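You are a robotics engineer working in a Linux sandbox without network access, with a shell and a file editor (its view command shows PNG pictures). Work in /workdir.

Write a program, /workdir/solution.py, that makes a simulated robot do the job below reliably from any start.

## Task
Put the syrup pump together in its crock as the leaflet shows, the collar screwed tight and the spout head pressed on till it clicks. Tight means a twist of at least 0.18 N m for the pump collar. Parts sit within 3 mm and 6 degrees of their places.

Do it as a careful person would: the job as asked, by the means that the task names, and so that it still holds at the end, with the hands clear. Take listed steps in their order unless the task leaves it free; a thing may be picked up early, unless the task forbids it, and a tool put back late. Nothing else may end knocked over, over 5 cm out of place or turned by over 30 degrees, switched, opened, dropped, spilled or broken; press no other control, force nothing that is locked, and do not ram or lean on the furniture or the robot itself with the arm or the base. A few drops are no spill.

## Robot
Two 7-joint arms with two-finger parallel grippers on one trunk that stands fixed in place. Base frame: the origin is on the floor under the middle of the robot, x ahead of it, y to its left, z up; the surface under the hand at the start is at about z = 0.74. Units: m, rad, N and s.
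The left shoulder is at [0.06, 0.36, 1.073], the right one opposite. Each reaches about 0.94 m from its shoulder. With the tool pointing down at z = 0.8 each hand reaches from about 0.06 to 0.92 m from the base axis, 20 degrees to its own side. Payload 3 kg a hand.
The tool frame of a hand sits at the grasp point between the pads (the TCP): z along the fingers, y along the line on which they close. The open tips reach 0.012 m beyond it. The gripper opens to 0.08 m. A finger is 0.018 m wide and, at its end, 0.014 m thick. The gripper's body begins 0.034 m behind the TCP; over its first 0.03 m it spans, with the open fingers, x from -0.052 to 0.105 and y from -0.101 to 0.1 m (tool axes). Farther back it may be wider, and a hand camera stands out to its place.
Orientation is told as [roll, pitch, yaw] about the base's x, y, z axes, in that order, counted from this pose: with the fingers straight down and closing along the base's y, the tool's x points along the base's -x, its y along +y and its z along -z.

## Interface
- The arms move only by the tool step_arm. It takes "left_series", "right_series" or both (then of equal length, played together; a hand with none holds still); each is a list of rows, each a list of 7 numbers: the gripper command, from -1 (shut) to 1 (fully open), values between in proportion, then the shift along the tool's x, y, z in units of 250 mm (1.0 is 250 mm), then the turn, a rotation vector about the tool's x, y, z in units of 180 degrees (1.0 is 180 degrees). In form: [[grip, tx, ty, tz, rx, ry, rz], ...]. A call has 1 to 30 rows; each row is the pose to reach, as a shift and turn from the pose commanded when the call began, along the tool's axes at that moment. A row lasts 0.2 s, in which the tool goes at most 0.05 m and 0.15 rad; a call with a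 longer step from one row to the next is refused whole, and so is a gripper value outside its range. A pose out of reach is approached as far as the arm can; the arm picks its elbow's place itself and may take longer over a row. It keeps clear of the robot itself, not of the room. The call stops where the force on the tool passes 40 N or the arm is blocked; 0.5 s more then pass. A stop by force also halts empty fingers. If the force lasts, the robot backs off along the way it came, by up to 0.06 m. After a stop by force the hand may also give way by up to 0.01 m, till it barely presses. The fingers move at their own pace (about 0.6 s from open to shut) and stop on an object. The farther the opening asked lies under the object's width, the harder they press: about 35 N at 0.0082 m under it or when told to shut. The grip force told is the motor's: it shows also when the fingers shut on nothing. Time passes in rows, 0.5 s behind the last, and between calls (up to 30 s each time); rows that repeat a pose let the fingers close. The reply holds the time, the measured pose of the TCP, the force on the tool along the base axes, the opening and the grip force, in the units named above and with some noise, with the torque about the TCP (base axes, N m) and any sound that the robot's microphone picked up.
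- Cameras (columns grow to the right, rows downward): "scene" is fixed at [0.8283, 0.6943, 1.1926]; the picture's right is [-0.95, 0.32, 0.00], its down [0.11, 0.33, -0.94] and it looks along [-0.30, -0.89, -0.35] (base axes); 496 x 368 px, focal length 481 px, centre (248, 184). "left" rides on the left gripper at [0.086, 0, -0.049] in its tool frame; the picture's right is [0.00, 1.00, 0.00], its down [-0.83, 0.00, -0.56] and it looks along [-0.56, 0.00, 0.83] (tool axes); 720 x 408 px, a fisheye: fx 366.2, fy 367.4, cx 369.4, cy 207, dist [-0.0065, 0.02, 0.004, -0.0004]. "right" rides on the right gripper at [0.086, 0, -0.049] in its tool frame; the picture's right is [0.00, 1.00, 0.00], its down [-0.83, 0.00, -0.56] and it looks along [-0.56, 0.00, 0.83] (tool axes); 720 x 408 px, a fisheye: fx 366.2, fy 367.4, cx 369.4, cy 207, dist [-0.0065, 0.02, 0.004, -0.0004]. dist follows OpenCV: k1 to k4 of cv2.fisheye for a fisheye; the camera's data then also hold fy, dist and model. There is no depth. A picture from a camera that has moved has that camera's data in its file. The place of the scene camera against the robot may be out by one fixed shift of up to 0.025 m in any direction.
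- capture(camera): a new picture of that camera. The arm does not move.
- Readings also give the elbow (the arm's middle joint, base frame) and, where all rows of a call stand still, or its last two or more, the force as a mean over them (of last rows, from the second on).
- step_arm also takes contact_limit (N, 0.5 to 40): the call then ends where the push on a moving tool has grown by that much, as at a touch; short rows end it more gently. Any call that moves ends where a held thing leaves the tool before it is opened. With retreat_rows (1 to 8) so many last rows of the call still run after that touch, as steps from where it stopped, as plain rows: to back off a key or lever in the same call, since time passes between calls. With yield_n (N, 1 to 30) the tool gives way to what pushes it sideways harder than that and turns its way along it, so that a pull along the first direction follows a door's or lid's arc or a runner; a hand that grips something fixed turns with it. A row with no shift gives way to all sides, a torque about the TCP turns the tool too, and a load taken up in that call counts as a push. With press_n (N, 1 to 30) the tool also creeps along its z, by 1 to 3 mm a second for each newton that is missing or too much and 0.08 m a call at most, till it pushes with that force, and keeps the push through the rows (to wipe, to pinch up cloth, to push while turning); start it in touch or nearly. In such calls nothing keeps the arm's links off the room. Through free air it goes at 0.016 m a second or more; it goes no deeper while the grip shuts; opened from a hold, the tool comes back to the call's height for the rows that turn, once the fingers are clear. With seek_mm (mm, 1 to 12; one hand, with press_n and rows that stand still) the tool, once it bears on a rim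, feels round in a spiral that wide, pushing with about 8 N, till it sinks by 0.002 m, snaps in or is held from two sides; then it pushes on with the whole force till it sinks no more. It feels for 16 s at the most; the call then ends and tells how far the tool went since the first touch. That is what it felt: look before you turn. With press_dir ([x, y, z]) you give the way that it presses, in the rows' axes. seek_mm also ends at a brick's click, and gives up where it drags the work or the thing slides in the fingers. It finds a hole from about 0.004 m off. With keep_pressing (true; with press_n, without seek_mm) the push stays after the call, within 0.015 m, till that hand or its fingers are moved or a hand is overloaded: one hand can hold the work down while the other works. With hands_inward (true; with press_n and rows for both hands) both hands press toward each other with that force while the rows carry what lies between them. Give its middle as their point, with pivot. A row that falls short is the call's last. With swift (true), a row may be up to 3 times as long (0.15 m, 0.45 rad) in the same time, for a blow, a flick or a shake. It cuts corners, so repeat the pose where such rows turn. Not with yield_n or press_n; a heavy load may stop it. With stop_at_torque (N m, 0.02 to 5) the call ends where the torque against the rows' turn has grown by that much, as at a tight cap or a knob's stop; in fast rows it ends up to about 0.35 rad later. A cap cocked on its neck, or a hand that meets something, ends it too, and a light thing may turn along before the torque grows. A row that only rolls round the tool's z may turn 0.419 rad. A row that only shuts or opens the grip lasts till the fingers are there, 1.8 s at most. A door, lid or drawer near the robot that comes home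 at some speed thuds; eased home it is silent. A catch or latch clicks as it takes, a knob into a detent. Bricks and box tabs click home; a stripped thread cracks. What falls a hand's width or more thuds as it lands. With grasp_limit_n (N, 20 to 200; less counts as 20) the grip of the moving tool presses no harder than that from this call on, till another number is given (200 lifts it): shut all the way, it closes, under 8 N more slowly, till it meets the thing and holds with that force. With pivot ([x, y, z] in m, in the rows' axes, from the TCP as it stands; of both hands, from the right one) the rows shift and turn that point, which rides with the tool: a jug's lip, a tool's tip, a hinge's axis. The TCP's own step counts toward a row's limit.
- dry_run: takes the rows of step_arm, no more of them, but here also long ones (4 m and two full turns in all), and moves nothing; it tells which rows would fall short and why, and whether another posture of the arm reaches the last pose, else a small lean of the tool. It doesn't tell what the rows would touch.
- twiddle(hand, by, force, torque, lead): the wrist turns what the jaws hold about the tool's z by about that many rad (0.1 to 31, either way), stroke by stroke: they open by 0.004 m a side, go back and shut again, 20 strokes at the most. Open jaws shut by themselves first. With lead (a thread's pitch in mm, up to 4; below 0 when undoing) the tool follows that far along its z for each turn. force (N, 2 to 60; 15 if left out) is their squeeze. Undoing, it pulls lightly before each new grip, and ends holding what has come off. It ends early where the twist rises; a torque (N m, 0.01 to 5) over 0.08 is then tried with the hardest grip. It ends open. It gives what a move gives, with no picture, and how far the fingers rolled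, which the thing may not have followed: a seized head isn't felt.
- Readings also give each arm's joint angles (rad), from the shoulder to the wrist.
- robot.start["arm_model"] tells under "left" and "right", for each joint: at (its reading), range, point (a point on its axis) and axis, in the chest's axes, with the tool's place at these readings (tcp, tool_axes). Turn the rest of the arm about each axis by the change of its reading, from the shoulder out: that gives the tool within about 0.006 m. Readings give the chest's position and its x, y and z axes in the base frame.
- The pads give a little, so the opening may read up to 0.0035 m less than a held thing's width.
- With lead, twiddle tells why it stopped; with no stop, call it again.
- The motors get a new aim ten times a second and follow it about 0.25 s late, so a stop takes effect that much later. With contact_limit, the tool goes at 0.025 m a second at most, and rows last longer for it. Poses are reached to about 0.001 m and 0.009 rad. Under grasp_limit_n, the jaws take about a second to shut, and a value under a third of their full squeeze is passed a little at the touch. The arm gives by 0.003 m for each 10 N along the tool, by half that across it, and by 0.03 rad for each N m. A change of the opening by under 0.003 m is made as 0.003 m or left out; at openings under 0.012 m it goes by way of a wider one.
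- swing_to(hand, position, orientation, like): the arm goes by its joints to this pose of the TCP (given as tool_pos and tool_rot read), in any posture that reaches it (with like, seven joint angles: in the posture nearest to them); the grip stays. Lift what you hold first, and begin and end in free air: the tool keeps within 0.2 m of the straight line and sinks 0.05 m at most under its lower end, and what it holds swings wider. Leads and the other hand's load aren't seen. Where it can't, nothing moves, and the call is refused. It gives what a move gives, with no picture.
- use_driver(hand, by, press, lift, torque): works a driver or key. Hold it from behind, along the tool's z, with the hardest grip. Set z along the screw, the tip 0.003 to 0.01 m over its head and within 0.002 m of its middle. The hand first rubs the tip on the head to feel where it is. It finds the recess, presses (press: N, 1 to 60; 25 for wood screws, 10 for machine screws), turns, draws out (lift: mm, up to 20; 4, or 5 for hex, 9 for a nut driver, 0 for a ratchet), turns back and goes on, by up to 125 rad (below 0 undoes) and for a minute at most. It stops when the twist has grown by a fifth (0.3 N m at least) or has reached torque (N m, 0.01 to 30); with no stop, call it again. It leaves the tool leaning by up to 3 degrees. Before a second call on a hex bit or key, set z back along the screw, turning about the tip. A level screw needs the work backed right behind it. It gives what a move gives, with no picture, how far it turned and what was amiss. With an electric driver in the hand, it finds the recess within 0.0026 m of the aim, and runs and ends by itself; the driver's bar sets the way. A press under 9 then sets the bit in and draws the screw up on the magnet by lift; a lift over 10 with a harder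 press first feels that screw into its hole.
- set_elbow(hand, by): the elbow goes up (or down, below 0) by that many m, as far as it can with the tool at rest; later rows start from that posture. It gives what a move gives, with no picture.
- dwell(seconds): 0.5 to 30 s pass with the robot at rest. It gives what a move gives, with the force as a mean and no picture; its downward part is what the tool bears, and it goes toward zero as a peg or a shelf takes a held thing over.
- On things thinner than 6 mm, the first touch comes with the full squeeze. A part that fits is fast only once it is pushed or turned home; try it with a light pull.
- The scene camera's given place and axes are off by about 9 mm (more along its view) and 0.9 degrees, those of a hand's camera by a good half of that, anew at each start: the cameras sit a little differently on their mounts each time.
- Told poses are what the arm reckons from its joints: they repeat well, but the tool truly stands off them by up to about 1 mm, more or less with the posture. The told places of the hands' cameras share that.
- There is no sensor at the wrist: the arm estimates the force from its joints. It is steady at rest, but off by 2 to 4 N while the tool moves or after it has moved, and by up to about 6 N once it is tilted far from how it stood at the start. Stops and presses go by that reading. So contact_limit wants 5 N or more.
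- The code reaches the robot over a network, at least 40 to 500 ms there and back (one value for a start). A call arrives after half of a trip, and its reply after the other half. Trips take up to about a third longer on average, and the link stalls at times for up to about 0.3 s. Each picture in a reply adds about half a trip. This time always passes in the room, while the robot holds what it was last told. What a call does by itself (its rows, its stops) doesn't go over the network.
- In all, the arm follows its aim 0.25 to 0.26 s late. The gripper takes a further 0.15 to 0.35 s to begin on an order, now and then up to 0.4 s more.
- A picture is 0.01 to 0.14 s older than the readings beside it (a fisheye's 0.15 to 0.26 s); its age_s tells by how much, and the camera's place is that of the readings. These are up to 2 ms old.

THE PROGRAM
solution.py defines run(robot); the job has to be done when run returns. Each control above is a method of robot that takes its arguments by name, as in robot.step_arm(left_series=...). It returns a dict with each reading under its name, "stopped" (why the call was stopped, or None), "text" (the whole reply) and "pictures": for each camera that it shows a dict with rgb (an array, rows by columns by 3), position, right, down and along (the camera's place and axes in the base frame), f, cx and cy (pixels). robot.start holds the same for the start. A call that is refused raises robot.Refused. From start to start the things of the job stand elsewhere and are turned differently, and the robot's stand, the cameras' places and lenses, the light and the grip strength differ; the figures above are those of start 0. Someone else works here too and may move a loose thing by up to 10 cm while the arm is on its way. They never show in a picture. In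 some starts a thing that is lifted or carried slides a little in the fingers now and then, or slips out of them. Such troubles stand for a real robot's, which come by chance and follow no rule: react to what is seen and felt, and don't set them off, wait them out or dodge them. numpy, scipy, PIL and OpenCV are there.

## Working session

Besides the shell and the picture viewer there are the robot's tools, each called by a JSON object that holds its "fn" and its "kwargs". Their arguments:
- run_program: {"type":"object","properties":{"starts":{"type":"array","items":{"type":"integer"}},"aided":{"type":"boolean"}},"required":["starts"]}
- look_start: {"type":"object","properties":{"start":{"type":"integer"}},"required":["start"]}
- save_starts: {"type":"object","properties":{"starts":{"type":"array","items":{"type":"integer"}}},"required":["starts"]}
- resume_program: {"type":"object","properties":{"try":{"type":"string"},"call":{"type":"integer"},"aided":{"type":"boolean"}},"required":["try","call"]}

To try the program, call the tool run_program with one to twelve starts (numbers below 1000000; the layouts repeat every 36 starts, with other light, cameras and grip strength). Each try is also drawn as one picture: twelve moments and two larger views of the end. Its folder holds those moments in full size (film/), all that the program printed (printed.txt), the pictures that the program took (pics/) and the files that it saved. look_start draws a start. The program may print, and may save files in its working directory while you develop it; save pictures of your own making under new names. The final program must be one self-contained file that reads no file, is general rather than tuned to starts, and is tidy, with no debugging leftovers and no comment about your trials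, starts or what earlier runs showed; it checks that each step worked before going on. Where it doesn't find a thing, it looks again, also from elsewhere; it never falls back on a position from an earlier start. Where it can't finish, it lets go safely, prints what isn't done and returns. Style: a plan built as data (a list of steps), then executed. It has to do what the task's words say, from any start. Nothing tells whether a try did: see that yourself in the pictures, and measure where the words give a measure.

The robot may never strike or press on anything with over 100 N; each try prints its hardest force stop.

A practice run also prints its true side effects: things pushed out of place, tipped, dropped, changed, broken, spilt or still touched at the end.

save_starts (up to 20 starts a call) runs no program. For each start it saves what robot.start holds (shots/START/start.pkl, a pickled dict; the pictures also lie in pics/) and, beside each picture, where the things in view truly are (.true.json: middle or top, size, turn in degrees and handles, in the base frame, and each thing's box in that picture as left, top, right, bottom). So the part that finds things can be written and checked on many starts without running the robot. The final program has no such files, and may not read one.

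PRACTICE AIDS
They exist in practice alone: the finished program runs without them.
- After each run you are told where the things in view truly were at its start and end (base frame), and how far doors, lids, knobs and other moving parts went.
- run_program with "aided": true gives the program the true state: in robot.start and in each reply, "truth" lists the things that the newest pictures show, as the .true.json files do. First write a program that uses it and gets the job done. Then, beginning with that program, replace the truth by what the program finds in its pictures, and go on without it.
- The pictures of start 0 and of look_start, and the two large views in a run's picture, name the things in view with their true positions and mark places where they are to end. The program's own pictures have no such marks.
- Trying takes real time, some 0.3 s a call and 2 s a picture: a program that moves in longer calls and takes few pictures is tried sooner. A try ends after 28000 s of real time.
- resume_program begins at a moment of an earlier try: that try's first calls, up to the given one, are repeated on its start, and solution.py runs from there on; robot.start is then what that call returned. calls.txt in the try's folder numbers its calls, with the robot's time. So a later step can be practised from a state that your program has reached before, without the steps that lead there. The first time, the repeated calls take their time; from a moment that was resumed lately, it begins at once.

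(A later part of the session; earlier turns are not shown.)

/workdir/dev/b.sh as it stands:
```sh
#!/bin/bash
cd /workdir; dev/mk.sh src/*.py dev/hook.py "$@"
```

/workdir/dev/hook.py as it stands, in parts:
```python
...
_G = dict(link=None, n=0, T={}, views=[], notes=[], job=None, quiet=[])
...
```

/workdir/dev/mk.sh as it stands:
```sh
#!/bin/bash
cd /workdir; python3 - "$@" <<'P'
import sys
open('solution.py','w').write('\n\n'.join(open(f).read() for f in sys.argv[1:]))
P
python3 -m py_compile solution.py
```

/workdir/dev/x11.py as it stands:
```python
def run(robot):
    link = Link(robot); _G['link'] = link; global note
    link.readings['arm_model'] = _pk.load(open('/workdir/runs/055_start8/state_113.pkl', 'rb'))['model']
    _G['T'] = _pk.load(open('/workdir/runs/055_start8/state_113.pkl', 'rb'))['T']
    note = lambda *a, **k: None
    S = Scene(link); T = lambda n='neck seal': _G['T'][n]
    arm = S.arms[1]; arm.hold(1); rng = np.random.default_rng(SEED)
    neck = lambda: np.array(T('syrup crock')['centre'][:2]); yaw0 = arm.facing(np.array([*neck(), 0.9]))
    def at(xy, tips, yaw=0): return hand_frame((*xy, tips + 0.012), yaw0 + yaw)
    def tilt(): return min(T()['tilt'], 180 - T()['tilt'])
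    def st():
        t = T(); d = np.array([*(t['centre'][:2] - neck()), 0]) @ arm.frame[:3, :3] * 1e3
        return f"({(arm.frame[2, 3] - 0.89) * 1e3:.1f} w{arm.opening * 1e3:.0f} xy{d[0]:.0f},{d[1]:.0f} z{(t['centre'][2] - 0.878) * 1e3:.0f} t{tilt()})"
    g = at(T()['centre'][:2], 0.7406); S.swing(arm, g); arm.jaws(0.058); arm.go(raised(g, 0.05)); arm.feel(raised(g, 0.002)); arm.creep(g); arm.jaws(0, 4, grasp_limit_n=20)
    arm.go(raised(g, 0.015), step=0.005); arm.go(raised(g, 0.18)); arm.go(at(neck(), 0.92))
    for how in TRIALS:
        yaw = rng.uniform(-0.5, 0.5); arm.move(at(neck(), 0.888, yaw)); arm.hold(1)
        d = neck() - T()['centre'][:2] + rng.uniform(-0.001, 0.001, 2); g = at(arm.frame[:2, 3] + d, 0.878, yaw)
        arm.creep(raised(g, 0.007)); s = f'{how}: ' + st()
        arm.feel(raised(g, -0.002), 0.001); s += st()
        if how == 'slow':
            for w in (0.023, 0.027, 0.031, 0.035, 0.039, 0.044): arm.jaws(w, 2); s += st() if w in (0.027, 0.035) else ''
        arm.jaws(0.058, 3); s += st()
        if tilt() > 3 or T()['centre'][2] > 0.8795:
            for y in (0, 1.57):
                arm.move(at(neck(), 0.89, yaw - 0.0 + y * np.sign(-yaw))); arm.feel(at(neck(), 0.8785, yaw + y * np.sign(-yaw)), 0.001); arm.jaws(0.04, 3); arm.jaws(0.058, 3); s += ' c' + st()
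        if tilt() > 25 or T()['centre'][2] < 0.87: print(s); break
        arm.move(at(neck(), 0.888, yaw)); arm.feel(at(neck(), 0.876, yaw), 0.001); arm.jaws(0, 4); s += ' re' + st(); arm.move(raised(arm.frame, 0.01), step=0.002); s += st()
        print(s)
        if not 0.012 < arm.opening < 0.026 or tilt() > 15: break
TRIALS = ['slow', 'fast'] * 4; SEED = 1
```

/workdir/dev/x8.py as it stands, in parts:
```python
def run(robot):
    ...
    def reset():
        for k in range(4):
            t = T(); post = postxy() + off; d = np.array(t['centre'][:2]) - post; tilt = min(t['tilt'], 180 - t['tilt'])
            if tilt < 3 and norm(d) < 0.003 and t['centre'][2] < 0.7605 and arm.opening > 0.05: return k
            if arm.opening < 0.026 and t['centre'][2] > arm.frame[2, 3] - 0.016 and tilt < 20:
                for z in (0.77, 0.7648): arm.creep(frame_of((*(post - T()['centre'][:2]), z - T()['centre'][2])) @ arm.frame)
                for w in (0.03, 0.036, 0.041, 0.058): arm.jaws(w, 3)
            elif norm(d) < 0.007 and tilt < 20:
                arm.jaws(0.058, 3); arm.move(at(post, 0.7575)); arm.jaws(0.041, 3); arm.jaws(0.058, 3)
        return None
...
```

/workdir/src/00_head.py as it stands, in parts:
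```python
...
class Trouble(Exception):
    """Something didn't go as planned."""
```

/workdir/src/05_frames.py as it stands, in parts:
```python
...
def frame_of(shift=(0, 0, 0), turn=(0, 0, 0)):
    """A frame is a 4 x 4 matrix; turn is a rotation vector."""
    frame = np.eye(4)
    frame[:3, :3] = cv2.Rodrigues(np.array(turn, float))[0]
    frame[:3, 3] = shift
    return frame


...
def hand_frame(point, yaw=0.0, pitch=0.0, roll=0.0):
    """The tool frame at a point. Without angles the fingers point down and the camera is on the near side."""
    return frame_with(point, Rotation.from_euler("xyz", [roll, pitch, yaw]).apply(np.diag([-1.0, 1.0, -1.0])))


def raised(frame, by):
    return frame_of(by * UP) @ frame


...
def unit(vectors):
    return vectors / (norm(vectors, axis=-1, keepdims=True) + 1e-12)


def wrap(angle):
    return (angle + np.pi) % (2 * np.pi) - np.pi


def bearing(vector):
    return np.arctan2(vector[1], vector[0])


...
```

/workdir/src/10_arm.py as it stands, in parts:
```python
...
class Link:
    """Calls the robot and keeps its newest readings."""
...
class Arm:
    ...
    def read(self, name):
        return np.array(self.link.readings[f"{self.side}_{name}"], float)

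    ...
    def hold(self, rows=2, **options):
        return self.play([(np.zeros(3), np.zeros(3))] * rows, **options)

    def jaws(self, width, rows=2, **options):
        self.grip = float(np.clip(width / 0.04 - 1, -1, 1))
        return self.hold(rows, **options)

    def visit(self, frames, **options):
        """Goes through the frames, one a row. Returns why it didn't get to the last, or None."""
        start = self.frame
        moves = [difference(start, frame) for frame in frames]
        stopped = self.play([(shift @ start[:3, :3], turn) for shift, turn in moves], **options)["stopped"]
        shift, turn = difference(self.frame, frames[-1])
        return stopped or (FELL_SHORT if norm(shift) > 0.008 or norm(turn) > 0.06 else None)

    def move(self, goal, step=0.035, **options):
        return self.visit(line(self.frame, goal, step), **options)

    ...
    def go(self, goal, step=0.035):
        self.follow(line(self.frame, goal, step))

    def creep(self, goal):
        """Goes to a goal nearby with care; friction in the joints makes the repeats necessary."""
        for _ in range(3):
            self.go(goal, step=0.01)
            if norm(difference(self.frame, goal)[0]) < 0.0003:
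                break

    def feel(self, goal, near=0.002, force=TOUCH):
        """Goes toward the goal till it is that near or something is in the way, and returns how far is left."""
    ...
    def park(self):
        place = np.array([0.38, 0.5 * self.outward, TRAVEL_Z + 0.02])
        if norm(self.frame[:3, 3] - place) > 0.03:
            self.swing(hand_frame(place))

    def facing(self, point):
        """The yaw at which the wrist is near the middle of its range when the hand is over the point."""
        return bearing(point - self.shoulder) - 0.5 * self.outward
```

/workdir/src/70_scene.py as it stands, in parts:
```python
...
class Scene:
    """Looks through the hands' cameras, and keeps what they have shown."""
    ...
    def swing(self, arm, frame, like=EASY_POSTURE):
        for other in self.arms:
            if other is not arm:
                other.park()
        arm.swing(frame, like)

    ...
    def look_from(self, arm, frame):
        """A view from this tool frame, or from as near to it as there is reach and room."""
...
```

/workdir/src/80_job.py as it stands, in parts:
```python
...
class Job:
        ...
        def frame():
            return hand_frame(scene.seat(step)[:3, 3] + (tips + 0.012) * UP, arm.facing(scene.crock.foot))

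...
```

```bash
cd /workdir && cat runs/056_start8/trace.txt | cut -c1-260; grep -h "left the tool" runs/0[3-5]*/log.txt | wc -l; cat dev/slips.py | head -30
```

```text
[1|253.8] step_arm 1  r [0.4413, -0.0151, 0.89] [0.0, 0.007, -0.07] [-0.3, -0.1, 1.1] 0.0802 0.1 Mz -0.17  
[2|255.9] step_arm 7  r [0.44, -0.0155, 1.0999] [0.0, 0.007, -0.07] [-0.5, 0.2, 0.8] 0.0802 0.0 Mz -0.18  
[3|258.4] swing_to 0  r [0.467, -0.0203, 1.0997] [-0.002, 0.0, 1.063] [-0.1, -0.2, -1.3] 0.0802 0.1 Mz -0.18  
[4|259.9] step_arm 2  r [0.4669, -0.0203, 1.0998] [0.0, 0.0, 1.061] [-0.1, -0.1, -1.2] 0.0581 0.1 Mz -0.2  
[5|262.5] step_arm 9  r [0.4671, -0.0196, 0.8026] [0.0, 0.0, 1.061] [0.6, -0.9, 0.4] 0.0581 0.0 Mz -0.19  
[6|268.2] step_arm 25 contact_limit=6.0 r [0.4671, -0.02, 0.7546] [0.0, 0.0, 1.053] [-0.2, -0.5, 0.5] 0.0581 0.0 Mz -0.15  
[7|269.1] step_arm 1  r [0.4671, -0.0199, 0.7532] [0.0, 0.0, 1.061] [1.2, 0.5, 0.3] 0.0581 0.2 Mz -0.2  
[8|270.0] step_arm 1  r [0.467, -0.0202, 0.7523] [0.0, 0.0, 1.061] [0.5, 0.0, 1.2] 0.0581 0.1 Mz -0.19  
[9|270.9] step_arm 1  r [0.467, -0.0202, 0.7523] [0.0, 0.0, 1.052] [0.8, -0.2, 0.7] 0.0581 0.1 Mz -0.18  
[10|274.3] step_arm 4 grasp_limit_n=20 r [0.4671, -0.0203, 0.7524] [0.0, 0.0, 1.052] [0.8, -0.3, 0.6] 0.0179 18.1 Mz -0.18  
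[11|275.8] step_arm 4  r [0.467, -0.0195, 0.7672] [0.0, 0.0, 1.061] [-1.2, 1.7, -0.4] 0.0179 18.3 Mz -0.18  
[12|277.5] step_arm 5  r [0.4666, -0.0205, 0.9333] [0.0, 0.002, 1.061] [0.0, 1.0, 0.1] 0.0175 17.5 Mz -0.01  
[13|279.4] step_arm 5  r [0.6363, -0.0, 0.9322] [0.0, -0.004, 1.061] [-0.3, -0.7, 0.1] 0.0015 0.0 Mz -0.22 stopped in row 5 (right hand): the held thing left the tool; 
40
import re,sys,glob,numpy as np,ast
from scipy.spatial.transform import Rotation as R
for f in sorted(sum([glob.glob(f'/workdir/runs/{a}*/trace.txt') for a in sys.argv[1:]],[])):
    ref=None; out=[]; n=0; tot=0; dist_tot=0
    for l in open(f):
        m=re.match(r'\[(\d+)\|([\d.]+)\] (\w+) (\d+) (.*?) ([lr]) (\[.*?\]) (\[.*?\]) (\[.*?\]) ([\d.-]+) ([\d.-]+) Mz (\S+) (.*?) T (\[.*?\]) (\S+) (\S+)',l)
        if not m: continue
        k,t,h=int(m[1]),float(m[2]),m[6]; p,r,T=(np.array(ast.literal_eval(m[i])) for i in(7,8,14)); w,g=float(m[10]),float(m[11]); Rm=R.from_euler('xyz',r).as_matrix()@np.diag([-1,1,-1]); loc=(T-p)@Rm*1e3; tilt=float(m[15])
        if ref and h!=ref['h']: continue
        if ref is None:
            if g>9 and w>0.003 and 'grasp_limit' in m[5] and p[2]<0.87: ref=dict(h=h,loc=loc,t=t,w=w,p=p,d=0,tl=None); n+=1
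            continue
        ref['d']+=np.linalg.norm(p-ref['p']); ref['p']=p
        if ref['tl'] is None and ref['d']>0.005: ref['tl']=t
        d=loc-ref['loc']
        if 'left the tool' in m[13] and not (ref['w']>0.038 and ref['w']<0.041 and ref['d']<0.02): out.append(f"  OUT w{ref['w']} call {k} t+{t-ref['t']:.1f} d{ref['d']:.2f} z{p[2]:.2f} -> {T} {tilt}"); ref=None
        elif g<5 and w>ref['w']+0.003: tot+=t-ref['t']; dist_tot+=ref['d']; ref=None
        elif np.linalg.norm(d)>2.6: out.append(f"  slide w{ref['w']}->{w} call {k} {m[3]} {m[5]} t+{t-ref['t']:.1f} d{ref['d']:.2f} z{p[2]:.2f} {d.round(1)} tilt {tilt}"); ref['loc']=loc
    print(f.split('/')[-2],'grasps',n,f'held {tot:.0f}s {dist_tot:.1f}m'); [print(o) for o in out]
```

```bash
cd /workdir && grep "left the tool" runs/0[2-5]*/log.txt | sed 's/runs.//; s/.log.txt//; s/stop step_arm stopped in//; s/the held thing left the tool.*None//' | cut -c1-150; python3 dev/slips.py 03 04 055 | grep -v slide | awk '/OUT/{print p; p=""; print; next}{p=$0}' | grep -v '^$' | head -60
```

```text
033_start0:[130|181|v27]    row 5 (right hand):  [0.5686, 0.0634, 0.7754] [0.6, -1.3, -0.5] 0.0243
033_start1:[132|208|v27]    row 6 (left hand):  [0.6037, 0.1162, 0.7761] [-1.4, -1.0, -1.2] 0.0172
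033_start27:[141|193|v29]    row 6 (left hand):  [0.6764, 0.2151, 0.7768] [-0.3, -2.2, -2.3] 0.0186
033_start3:[133|190|v27]    row 5 (left hand):  [0.6168, 0.1693, 0.7746] [-0.7, -0.6, 1.1] 0.0211
033_start3:[211|314|v38]    row 5 (left hand): the held thing left the tool; the commanded pose is now the measured one thud [0.6823, 0.3162, 1.0878] 
033_start3:[211|314|v38] TROUBLE the left arm stopped: stopped in row 5 (left hand): the held thing left the tool; the commanded pose is now the measu
033_start4:[136|200|v27]    row 4 (right hand):  [0.4887, 0.1151, 0.774] [-2.1, 0.4, 0.0] 0.0286
033_start9:[134|183|v27]    row 7 (right hand):  [0.5955, 0.0994, 0.7779] [-0.5, -1.0, -0.2] 0.0067
033_start9:[220|295|v43]    row 4 (right hand): the held thing left the tool; the commanded pose is now the measured one thud [0.4253, -0.1316, 0.9811
033_start9:[220|295|v43] TROUBLE the right arm stopped: stopped in row 4 (right hand): the held thing left the tool; the commanded pose is now the mea
033_start9:[340|449|v67]    row 3 (right hand):  [0.5025, 0.0648, 0.9462] [-0.1, -0.8, 0.0] 0.034
033_start9:[340|449|v67] TROUBLE the right arm stopped: stopped in row 3 (right hand): the held thing left the tool; the commanded pose is now the mea
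034_start4:[5|203|v-1]    row 4 (right hand):  [0.489, 0.1144, 0.7708] [-1.3, 0.7, -0.5] 0.0367
034_start4:[22|224|v0]    row 4 (right hand):  [0.4892, 0.1147, 0.7714] [-2.9, 1.0, -1.0] 0.0346
034_start4:[23|225|v0]    row 3 (right hand):  [0.4888, 0.1146, 0.7762] [-3.5, -0.1, -0.5] 0.0254
040_start1:[135|210|v27]    row 16 (right hand):  [0.6043, 0.1173, 0.7736] [0.4, 1.5, 0.8] 0.0271
040_start9:[133|189|v27]    row 4 (left hand):  [0.4261, -0.0603, 0.7933] [1.8, 0.0, -1.7] 0.0043
040_start9:[133|189|v27] TROUBLE the left arm stopped: stopped in row 4 (left hand): the held thing left the tool; the commanded pose is now the measu
041_start13:[134|196|v27]    row 18 (left hand):  [0.6805, 0.0514, 0.7747] [0.6, -0.2, -0.9] 0.0221
041_start2:[135|183|v27]    row 14 (left hand):  [0.603, 0.0495, 0.7737] [0.3, -0.9, 0.3] 0.0179
041_start22:[137|212|v27]    row 14 (left hand):  [0.5253, 0.0592, 0.7677] [-1.4, 0.3, 1.9] 0.0123
041_start6:[137|209|v27]    row 4 (right hand): the held thing left the tool; the commanded pose is now the measured one thud [0.5176, -0.1602, 0.8033
041_start6:[137|209|v27] TROUBLE the right arm stopped: stopped in row 4 (right hand): the held thing left the tool; the commanded pose is now the mea
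041_start6:[703|1252|v119]    row 19 (right hand): the held thing left the tool; the commanded pose is now the measured one thud [0.6016, -0.0343, 1.0
041_start8:[722|1342|v121]    row 4 (left hand):  [0.639, 0.0005, 1.0064] [-3.1, 0.1, -0.4] 0
041_start8:[722|1342|v121] TROUBLE the left arm stopped: stopped in row 4 (left hand): the held thing left the tool; the commanded pose is now the mea
042_start11:[19|185|v1]    row 12 (right hand):  [0.5515, 0.0294, 0.7734] [-0.5, -0.4, 0.5] 0.0114
047_start11:[128|183|v26]    row 15 (right hand):  [0.5519, 0.0305, 0.7736] [-0.6, 0.0, 0.7] 0.0337
047_start11:[130|185|v26]    row 4 (right hand):  [0.5487, 0.0321, 0.7736] [-0.7, -0.1, 0.6] 0.0338
047_start13:[125|168|v26]    row 13 (left hand):  [0.6805, 0.0511, 0.7729] [0.3, 0.3, -0.3] 0.0329
047_start13:[128|172|v26]    row 1 (left hand):  [0.683, 0.0439, 0.7736] [0.0, 1.0, 1.0] 0.0329
047_start13:[274|427|v46]    row 12 (left hand):  [0.6849, 0.048, 0.7727] [1.2, 0.9, -1.2] 0.0305
047_start13:[316|496|v51]    row 8 (left hand):  [0.5859, 0.0394, 0.8928] [0.9, 0.1, 0.1] 0
047_start13:[481|755|v76] RESULT D: w39 z0 t0 d0 | w30 z5 t1 d2 STOP | w30 z-1 t30 d10 | w58 z-1 t29 d10 rest 1mm 1deg > wall29[the left arm stopped: 
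047_start6:[130|184|v26]    row 14 (right hand):  [0.5362, 0.1349, 0.7732] [0.3, 0.6, 0.3] 0.0331
055_start13:[134|180|v27]    row 22 (left hand):  [0.6804, 0.0514, 0.7747] [0.7, -0.9, -0.5] 0.0213
055_start13:[567|794|v101]    row 4 (right hand): the held thing left the tool; the commanded pose is now the measured one thud [0.6371, -0.071, 0.924
055_start17:[135|199|v27]    row 14 (right hand):  [0.4463, 0.1208, 0.7732] [0.7, 2.0, 1.6] 0.0302
055_start6:[134|201|v27]    row 21 (right hand):  [0.5365, 0.1352, 0.775] [1.5, -1.0, 0.4] 0.0281
055_start8:[130|194|v27]    row 17 (left hand):  [0.683, 0.1611, 0.7748] [-3.1, -1.0, 0.7] 0.0213
033_start3 grasps 10 held 192s 5.8m
  OUT w0.0446 call 211 t+5.8 d0.23 z1.09 -> [0.682 0.317 0.798] 2.0
033_start9 grasps 4 held 29s 1.1m
  OUT w0.039 call 220 t+11.4 d0.74 z0.98 -> [ 0.679 -0.281  0.764] 69.0
  OUT w0.044 call 340 t+3.6 d0.09 z0.95 -> [0.515 0.082 0.802] 19.0
040_start9 grasps 12 held 492s 5.6m
  OUT w0.0387 call 133 t+16.1 d0.39 z0.79 -> [ 0.431 -0.09   0.745] 172.0
041_start22 grasps 2 held 35s 0.6m
  OUT w0.0397 call 137 t+17.1 d0.18 z0.77 -> [0.526 0.059 0.743] 0.0
041_start6 grasps 3 held 238s 1.1m
  OUT w0.0398 call 137 t+14.0 d0.48 z0.80 -> [ 0.521 -0.178  0.76 ] 85.0
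047_start13 grasps 4 held 31s 0.3m
  OUT w0.0059 call 316 t+6.1 d0.16 z0.89 -> [0.685 0.055 0.76 ] 26.0
```

```bash
cd /workdir && sed -i 's/arm.go(raised(g, 0.18)); arm.go(at(neck(), 0.92))/arm.go(raised(g, 0.17), step=0.02); arm.go(at(neck(), 0.90), step=0.012)/' dev/x11.py && dev/b.sh dev/x11.py
```

```text
(no output)
```

{"fn": "resume_program", "kwargs": {"try": "055_start8", "call": 161, "aided": true}}

```text
start 8: the program ran to its end; ended at 306 s after 31 calls; force stops 0; side effects: sy crock is still touched; picture: runs/057_start8/film.png
truly, at the start (base frame, m): neck seal middle [0.683, 0.162, 0.759], turned -122.0 degrees; pump barrel middle [0.929, 0.201, 0.796], turned -104.0 degrees; valve ball middle [0.75, 0.281, 0.748], turned 26.0 degrees; pump spring middle [0.719, -0.04, 0.765], turned 40.0 degrees; pump plunger middle [0.566, 0.095, 0.779], turned -173.0 degrees; portion ring middle [0.558, -0.068, 0.747], turned 152.0 degrees; pump collar middle [0.461, -0.081, 0.752], turned 124.0 degrees; spout head middle [0.486, 0.017, 0.755], turned 47.0 degrees; syrup crock middle [0.636, 0.0, 0.809], turned -135.0 degrees; valve rest middle [0.7, 0.189, 0.75], turned -122.0 degrees; syrup pump leaflet middle [0.827, -0.166, 0.873], turned -132.0 degrees
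truly, at the end (base frame, m): neck seal middle [0.636, 0.0, 0.885], turned -99.0 degrees; pump barrel middle [0.929, 0.201, 0.796], turned -104.0 degrees; valve ball middle [0.75, 0.281, 0.748], turned 26.0 degrees; pump spring middle [0.719, -0.04, 0.765], turned 40.0 degrees; pump plunger middle [0.566, 0.095, 0.779], turned -173.0 degrees; portion ring middle [0.558, -0.068, 0.747], turned 152.0 degrees; pump collar middle [0.461, -0.081, 0.752], turned 124.0 degrees; spout head middle [0.486, 0.017, 0.755], turned 47.0 degrees; syrup crock middle [0.636, 0.0, 0.814], turned -135.0 degrees; valve rest middle [0.699, 0.19, 0.75], turned -124.0 degrees; syrup pump leaflet middle [0.827, -0.166, 0.873], turned -132.0 degrees; drying block middle [0.795, 0.131, 0.765], turned -135.0 degrees
slow: (7.2 w18 xy1,-0 z10 t0)(0.2 w18 xy-0,-1 z3 t0)(0.4 w27 xy-0,-1 z1 t0)(0.4 w26 xy-0,-1 z1 t0)(0.4 w58 xy-0,-1 z1 t0) re(-2.1 w47 xy-0,-1 z1 t0)(3.2 w47 xy0,0 z7 t0)
```

```bash
cd /workdir && python3 - <<'EOF'
s=open('dev/x11.py').read()
old=s[s.index("        arm.move(at(neck(), 0.888, yaw)); arm.feel(at(neck(), 0.876"):s.index("TRIALS =")]
new='''        for k in range(4):
            arm.move(at(neck(), 0.888, yaw)); arm.jaws(0.043, 3); arm.feel(at(neck(), 0.8765, yaw), 0.001); arm.jaws(0, 4); r = ' re' + st(); arm.move(raised(arm.frame, 0.008 if arm.opening < 0.044 else 0), step=0.002); r += st()
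            if 0.012 < arm.opening < 0.026 and tilt() < 15: break
            arm.jaws(0.058, 3); s += r; yaw = rng.uniform(-0.5, 0.5)
            if tilt() > 15: break
        print(s)
        if not 0.012 < arm.opening < 0.026 or tilt() > 15: break
'''
open('dev/x11.py','w').write(s.replace(old,new))
EOF
dev/b.sh dev/x11.py
```

```text
(no output)
```

{"fn": "resume_program", "kwargs": {"try": "055_start8", "call": 161, "aided": true}}

```text
start 8: the program ran to its end; ended at 611 s after 210 calls; force stops 0; side effects: sy seal is still touched; picture: runs/058_start8/film.png
truly, at the start (base frame, m): neck seal middle [0.683, 0.162, 0.759], turned -122.0 degrees; pump barrel middle [0.929, 0.201, 0.796], turned -104.0 degrees; valve ball middle [0.75, 0.281, 0.748], turned 26.0 degrees; pump spring middle [0.719, -0.04, 0.765], turned 40.0 degrees; pump plunger middle [0.566, 0.095, 0.779], turned -173.0 degrees; portion ring middle [0.558, -0.068, 0.747], turned 152.0 degrees; pump collar middle [0.461, -0.081, 0.752], turned 124.0 degrees; spout head middle [0.486, 0.017, 0.755], turned 47.0 degrees; syrup crock middle [0.636, 0.0, 0.809], turned -135.0 degrees; valve rest middle [0.7, 0.189, 0.75], turned -122.0 degrees; syrup pump leaflet middle [0.827, -0.166, 0.873], turned -132.0 degrees
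truly, at the end (base frame, m): neck seal middle [0.635, 0.001, 0.885], turned -116.0 degrees; pump barrel middle [0.929, 0.201, 0.796], turned -104.0 degrees; valve ball middle [0.75, 0.281, 0.748], turned 26.0 degrees; pump spring middle [0.719, -0.04, 0.765], turned 40.0 degrees; pump plunger middle [0.566, 0.095, 0.779], turned -173.0 degrees; portion ring middle [0.558, -0.068, 0.747], turned 152.0 degrees; pump collar middle [0.461, -0.081, 0.752], turned 124.0 degrees; spout head middle [0.486, 0.017, 0.755], turned 47.0 degrees; syrup crock middle [0.635, 0.0, 0.809], turned -134.0 degrees; valve rest middle [0.699, 0.19, 0.75], turned -124.0 degrees; syrup pump leaflet middle [0.827, -0.166, 0.873], turned -132.0 degrees; drying block middle [0.795, 0.131, 0.765], turned -135.0 degrees
slow: (7.0 w18 xy-0,-1 z9 t0)(0.4 w18 xy0,-1 z3 t0)(0.1 w27 xy-0,-2 z1 t0)(0.1 w35 xy-0,-2 z1 t0)(0.1 w58 xy-0,-1 z1 t0)
fast: (6.9 w18 xy1,-0 z8 t0)(1.4 w18 xy0,0 z2 t0)(1.4 w57 xy0,0 z2 t0) c(0.6 w58 xy0,0 z2 t0) c(0.2 w58 xy0,0 z2 t0)
slow: (6.3 w18 xy1,-0 z8 t0)(0.2 w18 xy-0,-1 z2 t0)(0.2 w27 xy-0,-1 z2 t0)(0.2 w35 xy-0,-1 z2 t0)(0.2 w58 xy-0,-1 z2 t0) c(0.7 w58 xy-0,-1 z2 t0) c(1.1 w58 xy-1,0 z2 t0)
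fast: (6.5 w18 xy1,1 z8 t1)(0.1 w18 xy-1,-1 z2 t0)(0.2 w58 xy-1,-1 z2 t0) c(1.1 w58 xy-1,-1 z2 t0) c(0.2 w58 xy1,-1 z2 t0)
slow: (6.9 w18 xy0,-1 z8 t0)(0.5 w18 xy0,0 z2 t0)(0.5 w27 xy0,0 z2 t0)(0.5 w35 xy0,0 z2 t0)(0.4 w58 xy0,0 z2 t0) c(0.6 w58 xy0,0 z2 t0) c(0.1 w58 xy0,0 z2 t0)
fast: (6.4 w18 xy-0,1 z8 t0)(0.3 w18 xy1,1 z2 t0)(0.3 w58 xy1,1 z2 t0) c(0.3 w58 xy1,1 z2 t0) c(0.5 w58 xy-1,1 z2 t0)
slow: (6.5 w18 xy1,1 z8 t1)(0.3 w18 xy0,0 z2 t0)(0.3 w27 xy0,0 z2 t0)(0.3 w35 xy0,0 z2 t0)(0.3 w58 xy0,0 z2 t0) c(0.1 w58 xy0,0 z2 t0) c(0.5 w58 xy0,0 z2 t0)
fast: (7.0 w18 xy-1,1 z9 t1)(1.1 w18 xy-1,1 z3 t0)(1.2 w58 xy-2,1 z2 t6) c(0.9 w58 xy-1,-0 z2 t5) c(0.4 w58 xy0,0 z1 t1)
```

```bash
cd /workdir && cat > dev/x12.py <<'EOF'
def run(robot):
    link = Link(robot); _G['link'] = link; global note
    note = lambda *a, **k: None
    S = Scene(link); T = lambda n='neck seal': _G['T'][n]
    for a in sorted(S.arms, key=lambda arm: -abs(arm.frame[1, 3])): a.park()
    arm = S.arms[0]; S.look_from(arm, hand_frame((0.55, 0.2, 1.1), pitch=0.3)); arm.hold(1)
    def postxy():
        r = T('valve rest'); return np.array(r['centre'][:2]) + Rotation.from_euler('z', r['yaw'], degrees=True).apply([0.032, 0, 0])[:2]
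    yaw0 = arm.facing(np.array(T()['centre'])); rng = np.random.default_rng(int(T()['centre'][0] * 1e3) + SEED)
    def at(xy, tips, yaw=0): return hand_frame((*xy, tips + 0.012), yaw0 + yaw)
    def tilt(): return min(T()['tilt'], 180 - T()['tilt'])
    def soft(g, near=0.001):
        if arm.feel(g, near, 8) > 0.004: raise Trouble('blocked')
    arm.swing(at(postxy(), 0.85)); arm.jaws(0.058); arm.go(at(postxy(), 0.89)); arm.hold(1); soft(at(postxy(), 0.80)); soft(at(postxy(), 0.775))
    off = np.array(T()['centre'][:2]) - postxy()
    def reset():
        for k in range(4):
            t = T(); post = postxy() + off; d = np.array(t['centre'][:2]) - post
            if tilt() < 3 and norm(d) < 0.003 and t['centre'][2] < 0.7605 and arm.opening > 0.05: return True
            if 0.012 < arm.opening < 0.026 and t['centre'][2] > arm.frame[2, 3] - 0.016 and tilt() < 30:
                for z in (0.771, 0.765): arm.creep(frame_of((*(post - T()['centre'][:2]), z - T()['centre'][2])) @ arm.frame)
                for w in (0.03, 0.036, 0.041, 0.058): arm.jaws(w, 3)
            elif norm(d) < 0.007 and tilt() < 20:
                arm.jaws(0.058, 3); arm.move(at(post, 0.775, rng.uniform(-0.4, 0.4))); soft(raised(arm.frame, -0.017)); arm.jaws(0.041, 3); arm.jaws(0.058, 3)
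            else: return False
    for n in range(COUNT):
        name = rng.choice(list(V)); tips, speed, lift, force = V[name]
        g = at(postxy() + off + rng.uniform(-0.0007, 0.0007, 2), 0.756, rng.uniform(-0.27, 0.27)); r0 = np.array(T('valve rest')['centre'])
        arm.move(raised(g, 0.012)); soft(raised(g, tips / 1e3 + 0.001)); arm.creep(raised(g, tips / 1e3))
        arm.jaws(0, 4, grasp_limit_n=force); w0 = arm.opening
        stop = arm.move(raised(g, lift / 1e3), step=speed / 1e3) or ''
        arm.hold(2)
        t = T(); d = norm(np.array(t['centre'][:2]) - postxy() - off) * 1e3; held = t['centre'][2] > 0.764 and 0.002 < arm.opening < 0.026
        rel = (t['centre'] - arm.frame[:3, 3]) @ arm.frame[:3, :3] * 1e3
        s = f'{name} {w0 * 1e3:.1f} ' + (('ok' if arm.opening > 0.012 else 'wall') + f' x{rel[0]:.0f} z{12 - rel[2]:.0f} t{tilt()}' if held else f'w{arm.opening * 1e3:.0f}d{d:.0f}t{tilt()}')
        moved = norm(T('valve rest')['centre'] - r0) * 1e3; s += (f' r{moved:.0f}' if moved > 3 else '') + (' F' if '40 N' in stop else ' S' if stop else '')
        print(s, end=' | ')
        try:
            if not reset(): break
        except Trouble as e: break
V = dict(A=(0.6, 25, 25, 20)); SEED = 2; COUNT = 10
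EOF
dev/b.sh dev/x12.py
```

```text
(no output)
```

{"fn": "run_program", "kwargs": {"starts": [34,21,30], "aided": true}}

```text
start 34: the program ran to its end; ended at 57 s after 34 calls; force stops 0; side effects: none; picture: runs/059_start34/film.png
truly, at the start (base frame, m): neck seal middle [0.598, 0.171, 0.759], turned -121.0 degrees; pump barrel middle [0.76, 0.267, 0.796], turned 28.0 degrees; valve ball middle [0.558, -0.11, 0.748], turned -96.0 degrees; pump spring middle [0.501, 0.048, 0.765], turned 101.0 degrees; pump plunger middle [0.831, 0.207, 0.779], turned 115.0 degrees; portion ring middle [0.48, -0.023, 0.747], turned -1.0 degrees; pump collar middle [0.483, -0.248, 0.752], turned -87.0 degrees; spout head middle [0.431, -0.101, 0.755], turned 166.0 degrees; syrup pump leaflet middle [0.769, -0.247, 0.873], turned -149.0 degrees; syrup crock middle [0.601, -0.035, 0.809], turned -135.0 degrees; valve rest middle [0.615, 0.199, 0.75], turned -121.0 degrees
truly, at the end (base frame, m): neck seal middle [0.59, 0.22, 0.752], turned -146.0 degrees; pump barrel middle [0.76, 0.267, 0.796], turned 28.0 degrees; valve ball middle [0.558, -0.11, 0.748], turned -96.0 degrees; pump spring middle [0.501, 0.048, 0.765], turned 101.0 degrees; pump plunger middle [0.831, 0.207, 0.779], turned 115.0 degrees; portion ring middle [0.48, -0.023, 0.747], turned -1.0 degrees; pump collar middle [0.483, -0.248, 0.752], turned -87.0 degrees; spout head middle [0.431, -0.101, 0.755], turned 166.0 degrees; valve rest middle [0.615, 0.2, 0.75], turned -120.0 degrees; drying block middle [0.778, 0.118, 0.765], turned -134.0 degrees; syrup crock middle [0.601, -0.035, 0.809], turned -135.0 degrees; teal muesli card middle [0.868, 0.426, 0.771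], turned -135.0 degrees; orange granola card middle [0.837, 0.457, 0.771], turned -135.0 degrees; card holder middle [0.852, 0.442, 0.751], turned -135.0 degrees; hopper seal middle [0.936, 0.359, 0.747], turned -135.0 degrees; syrup pump leaflet middle [0.769, -0.247, 0.873], turned -149.0 degrees
A 39.4 w6d1t0 S | A 39.4 w4d49t29 S |

start 21: the program ran to its end; ended at 78 s after 53 calls; force stops 0; side effects: none; picture: runs/059_start21/film.png
truly, at the start (base frame, m): neck seal middle [0.308, 0.182, 0.759], turned -114.0 degrees; pump barrel middle [0.373, 0.385, 0.796], turned 112.0 degrees; valve ball middle [0.302, 0.037, 0.748], turned 74.0 degrees; pump spring middle [0.346, 0.038, 0.765], turned -100.0 degrees; pump plunger middle [0.6, 0.021, 0.779], turned 159.0 degrees; portion ring middle [0.607, -0.064, 0.747], turned 100.0 degrees; pump collar middle [0.544, -0.167, 0.752], turned -106.0 degrees; spout head middle [0.434, -0.166, 0.755], turned -99.0 degrees; drying block middle [0.52, 0.255, 0.765], turned -90.0 degrees; syrup crock middle [0.5, 0.05, 0.809], turned -90.0 degrees; syrup pump leaflet middle [0.793, 0.047, 0.873], turned -90.0 degrees; valve rest middle [0.321, 0.212, 0.75], turned -114.0 degrees; hopper seal middle [0.458, 0.566, 0.747], turned -90.0 degrees; teal muesli card middle [0.362, 0.565, 0.771], turned -90.0 degrees; hopper lid middle [0.576, 0.608, 0.754], turned -90.0 degrees
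truly, at the end (base frame, m): neck seal middle [0.305, 0.183, 0.758], turned -115.0 degrees; pump barrel middle [0.373, 0.385, 0.796], turned 112.0 degrees; valve ball middle [0.302, 0.037, 0.748], turned 74.0 degrees; pump spring middle [0.346, 0.038, 0.765], turned -100.0 degrees; pump plunger middle [0.6, 0.021, 0.779], turned 159.0 degrees; portion ring middle [0.607, -0.064, 0.747], turned 100.0 degrees; pump collar middle [0.544, -0.167, 0.752], turned -106.0 degrees; spout head middle [0.434, -0.166, 0.755], turned -99.0 degrees; valve rest middle [0.324, 0.207, 0.75], turned -112.0 degrees; syrup crock middle [0.5, 0.05, 0.809], turned -90.0 degrees; drying block middle [0.52, 0.255, 0.765], turned -90.0 degrees; orange granola card middle [0.318, 0.565, 0.771], turned -90.0 degrees; card holder middle [0.34, 0.565, 0.751], turned -90.0 degrees; teal muesli card middle [0.362, 0.565, 0.771], turned -90.0 degrees; hopper seal middle [0.458, 0.566, 0.747], turned -90.0 degrees
A 39.5 w0d1t0 S | A 39.1 ok x2 z-0 t5 S | A 39.5 w1d10t30 r5 S |

start 30: the program ran to its end; ended at 41 s after 23 calls; force stops 0; side effects: none; picture: runs/059_start30/film.png
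truly, at the start (base frame, m): neck seal middle [0.71, 0.212, 0.759], turned -112.0 degrees; pump barrel middle [0.904, 0.172, 0.796], turned 108.0 degrees; valve ball middle [0.575, 0.216, 0.748], turned -39.0 degrees; pump spring middle [0.525, 0.09, 0.765], turned 117.0 degrees; pump plunger middle [0.824, 0.364, 0.779], turned -17.0 degrees; portion ring middle [0.627, 0.165, 0.747], turned 151.0 degrees; pump collar middle [0.524, -0.137, 0.752], turned -167.0 degrees; spout head middle [0.535, -0.015, 0.755], turned -163.0 degrees; syrup crock middle [0.672, 0.035, 0.809], turned -135.0 degrees; valve rest middle [0.722, 0.242, 0.75], turned -112.0 degrees; syrup pump leaflet middle [0.865, -0.174, 0.873], turned -121.0 degrees
truly, at the end (base frame, m): neck seal middle [0.645, 0.207, 0.743], turned 171.0 degrees; pump barrel middle [0.904, 0.172, 0.796], turned 108.0 degrees; valve ball middle [0.575, 0.216, 0.748], turned -39.0 degrees; pump spring middle [0.525, 0.09, 0.765], turned 117.0 degrees; pump plunger middle [0.824, 0.364, 0.779], turned -17.0 degrees; portion ring middle [0.627, 0.165, 0.747], turned 151.0 degrees; pump collar middle [0.524, -0.137, 0.752], turned -167.0 degrees; spout head middle [0.535, -0.015, 0.755], turned -163.0 degrees; valve rest middle [0.724, 0.243, 0.75], turned -113.0 degrees; drying block middle [0.835, 0.149, 0.765], turned -121.0 degrees; syrup crock middle [0.672, 0.035, 0.809], turned -135.0 degrees; card holder middle [0.923, 0.513, 0.751], turned -135.0 degrees; hopper seal middle [1.007, 0.43, 0.747], turned -135.0 degrees; syrup pump leaflet middle [0.865, -0.174, 0.873], turned -121.0 degrees; hopper lid middle [1.12, 0.376, 0.754], turned -135.0 degrees
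A 39.6 w0d67t0 S |
```

```bash
cd /workdir && cat > dev/x13.py <<'EOF'
def run(robot):
    link = Link(robot); _G['link'] = link; global note
    note = lambda *a, **k: None
    S = Scene(link); T = lambda n='neck seal': _G['T'][n]
    for a in sorted(S.arms, key=lambda arm: -abs(arm.frame[1, 3])): a.park()
    arm = S.arms[0]
    for p in ((0.55, -0.05, 1.1), (0.6, 0.25, 1.1)): S.look_from(arm, hand_frame(p, pitch=0.3)); arm.hold(1)
    def postxy():
        r = T('valve rest'); return np.array(r['centre'][:2]) + Rotation.from_euler('z', r['yaw'], degrees=True).apply([0.032, 0, 0])[:2]
    yaw0 = arm.facing(np.array(T()['centre'])); rng = np.random.default_rng(int(T()['centre'][0] * 1e3) + SEED)
    def at(xy, tips, yaw=0): return hand_frame((*xy, tips + 0.012), yaw0 + yaw)
    def tilt(): return min(T()['tilt'], 180 - T()['tilt'])
    def soft(g, near=0.001):
        if arm.feel(g, near, 8) > 0.004: raise Trouble('blocked')
    arm.swing(at(postxy(), 0.85)); arm.jaws(0.058); arm.go(at(postxy(), 0.89)); arm.hold(1); soft(at(postxy(), 0.80)); soft(at(postxy(), 0.775))
    off = np.array(T()['centre'][:2]) - postxy()
    cand = postxy() + np.stack(np.meshgrid(*[np.arange(-0.3, 0.3, 0.01)] * 2), -1).reshape(-1, 2)
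    cand = cand[Delaunay([t['centre'][:2] for t in _G['T'].values() if 0.735 < t['foot_top_z'][0] < 0.76]).find_simplex(cand) >= 0]
    room = np.min([norm(cand - t['centre'][:2], axis=1) - max(t['size'][:2]) / 2 - (0.115 if t['foot_top_z'][1] > 0.775 else 0.06) for n, t in _G['T'].items() if n != 'neck seal'], axis=0)
    spot = cand[(np.minimum(room, 0) - 0.03 * norm(cand - postxy(), axis=1)).argmax()]
    def hop(g):
        arm.go(raised(arm.frame, 0.012), step=0.004); arm.go(raised(arm.frame, 0.93 - arm.frame[2, 3])); arm.go(raised(g, 0.93 - g[2, 3]), step=0.02); arm.go(raised(g, 0.02)); soft(g, 0.003)
    def up(): return T()['foot_top_z'][0] > 0.748
    def lay():
        d = at(spot, 0.7425); hop(raised(d, 0.04)); s = '>'
        for k in range(2):
            left = arm.feel(d, 0.001, 8); s += f'L{left * 1e3:.0f}' if left > 0.003 else ''
            arm.jaws(0.02, 3); f = arm.frame; arm.visit([f @ frame_of((0, w * 0.015, 0)) for w in (1, 1, 1, -1, -1, -1, 0, 0)]); arm.move(raised(f, 0.05), step=0.005); arm.hold(2)
            if not up(): break
            s += f'STUCK{tilt()}'
        return s + (f't{tilt()}' if tilt() > 2 else '')
    def reset():
        s = ''
        for k in range(9):
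            t = T(); post = postxy() + off; d = np.array(t['centre'][:2]) - post; rel = np.array(t['centre']) - arm.frame[:3, 3]
            near = t['centre'][2] > 0.764 and arm.frame[2, 3] > 0.779 and norm(rel) < 0.04
            if tilt() < 3 and norm(d) < 0.003 and t['centre'][2] < 0.7605: arm.jaws(0.058, 3); return s, True
            if near and 0.012 < arm.opening < 0.026 and tilt() < 20:
                for z in (0.771, 0.765): arm.creep(frame_of((*(post - T()['centre'][:2]), z - T()['centre'][2])) @ arm.frame)
                for w in (0.03, 0.036, 0.041, 0.058): arm.jaws(w, 3)
            elif near and 0.002 < arm.opening < 0.026: s += lay()
            elif norm(d) < 0.0055 and tilt() < 17:
                arm.jaws(0.058, 3); arm.move(raised(arm.frame, 0.79 - arm.frame[2, 3])); arm.move(at(post, 0.775, wrap(2 * (bearing(d) + np.pi / 2 - yaw0)) / 2)); soft(raised(arm.frame, -0.0175)); arm.jaws(0.041, 3); arm.jaws(0.058, 3)
            elif norm(d) < 0.025 and tilt() < 50:
                a = np.radians(tilt()); arm.jaws(0.058, 3); arm.move(raised(arm.frame, 0.80 - arm.frame[2, 3])); arm.jaws(0.02, 3)
                g = at(t['centre'][:2] - unit(d) * 0.0183 * np.cos(a), max(0.7615, t['centre'][2] + 0.0183 * np.sin(a) - 0.0025), wrap(2 * (bearing(d) + np.pi / 2 - yaw0)) / 2)
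                arm.move(raised(g, 0.02)); soft(g); arm.jaws(0, 4); arm.move(raised(g, 0.02), step=0.003); s += ' W'
            elif tilt() < 3 and not up() and norm(d) > 0.07:
                g = at(T()['centre'][:2], 0.7405); arm.jaws(0.058, 3); hop(g); arm.creep(g); arm.jaws(0, 4); hop(at(post, 0.78))
            else: return s + f' lost d{norm(d) * 1e3:.0f} t{tilt()}', False
        return s + ' gave up', False
    for n in range(COUNT):
        name = rng.choice(list(V)); tips, width, speed, top = V[name]
        g = at(postxy() + off + rng.uniform(-0.0007, 0.0007, 2), 0.756, rng.uniform(-0.27, 0.27)); r0 = np.array(T('valve rest')['centre'])
        arm.move(raised(arm.frame, 0.782 - arm.frame[2, 3])); arm.move(raised(g, 0.012)); soft(raised(g, tips / 1e3 + 0.001)); arm.creep(raised(g, tips / 1e3))
        arm.jaws(width / 1e3, 4, grasp_limit_n=20); s = f'{name} {arm.opening * 1e3:.1f}'; stops = ''
        for _ in range(3):
            stop = arm.move(raised(g, top / 1e3), step=speed / 1e3) or ''; stops += stop
            if not stop or '40 N' in stop: break
        s += f' w{arm.opening * 1e3:.0f}z{(T()["centre"][2] - 0.759) * 1e3:.0f}t{tilt()}'
        if width: arm.jaws(0, 4)
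        stops += arm.move(raised(g, 0.018), step=0.002) or ''; arm.hold(2)
        t = T(); d = norm(np.array(t['centre'][:2]) - postxy() - off) * 1e3; held = t['centre'][2] > 0.764 and 0.002 < arm.opening < 0.026
        s += ' ' + (('OK' if arm.opening > 0.012 else 'wall') + (f'{tilt()}' if tilt() > 5 else '') if held else f'd{d:.0f}t{tilt()}')
        moved = norm(T('valve rest')['centre'] - r0) * 1e3; s += (f' r{moved:.0f}' if moved > 4 else '') + ('F' if '40 N' in stops else '')
        try: k, go = reset()
        except Trouble as e: k, go = ' ' + str(e)[-60:], False
        print(s + k, end=' | ')
        if not go: break
V = dict(A=(0.6, 0, 0.3, 6.5), B=(-1.5, 32, 0.3, 5.6), C=(0.3, 31, 0.3, 5.6)); SEED = 2; COUNT = 14
EOF
dev/b.sh dev/x13.py
```

```text
(no output)
```

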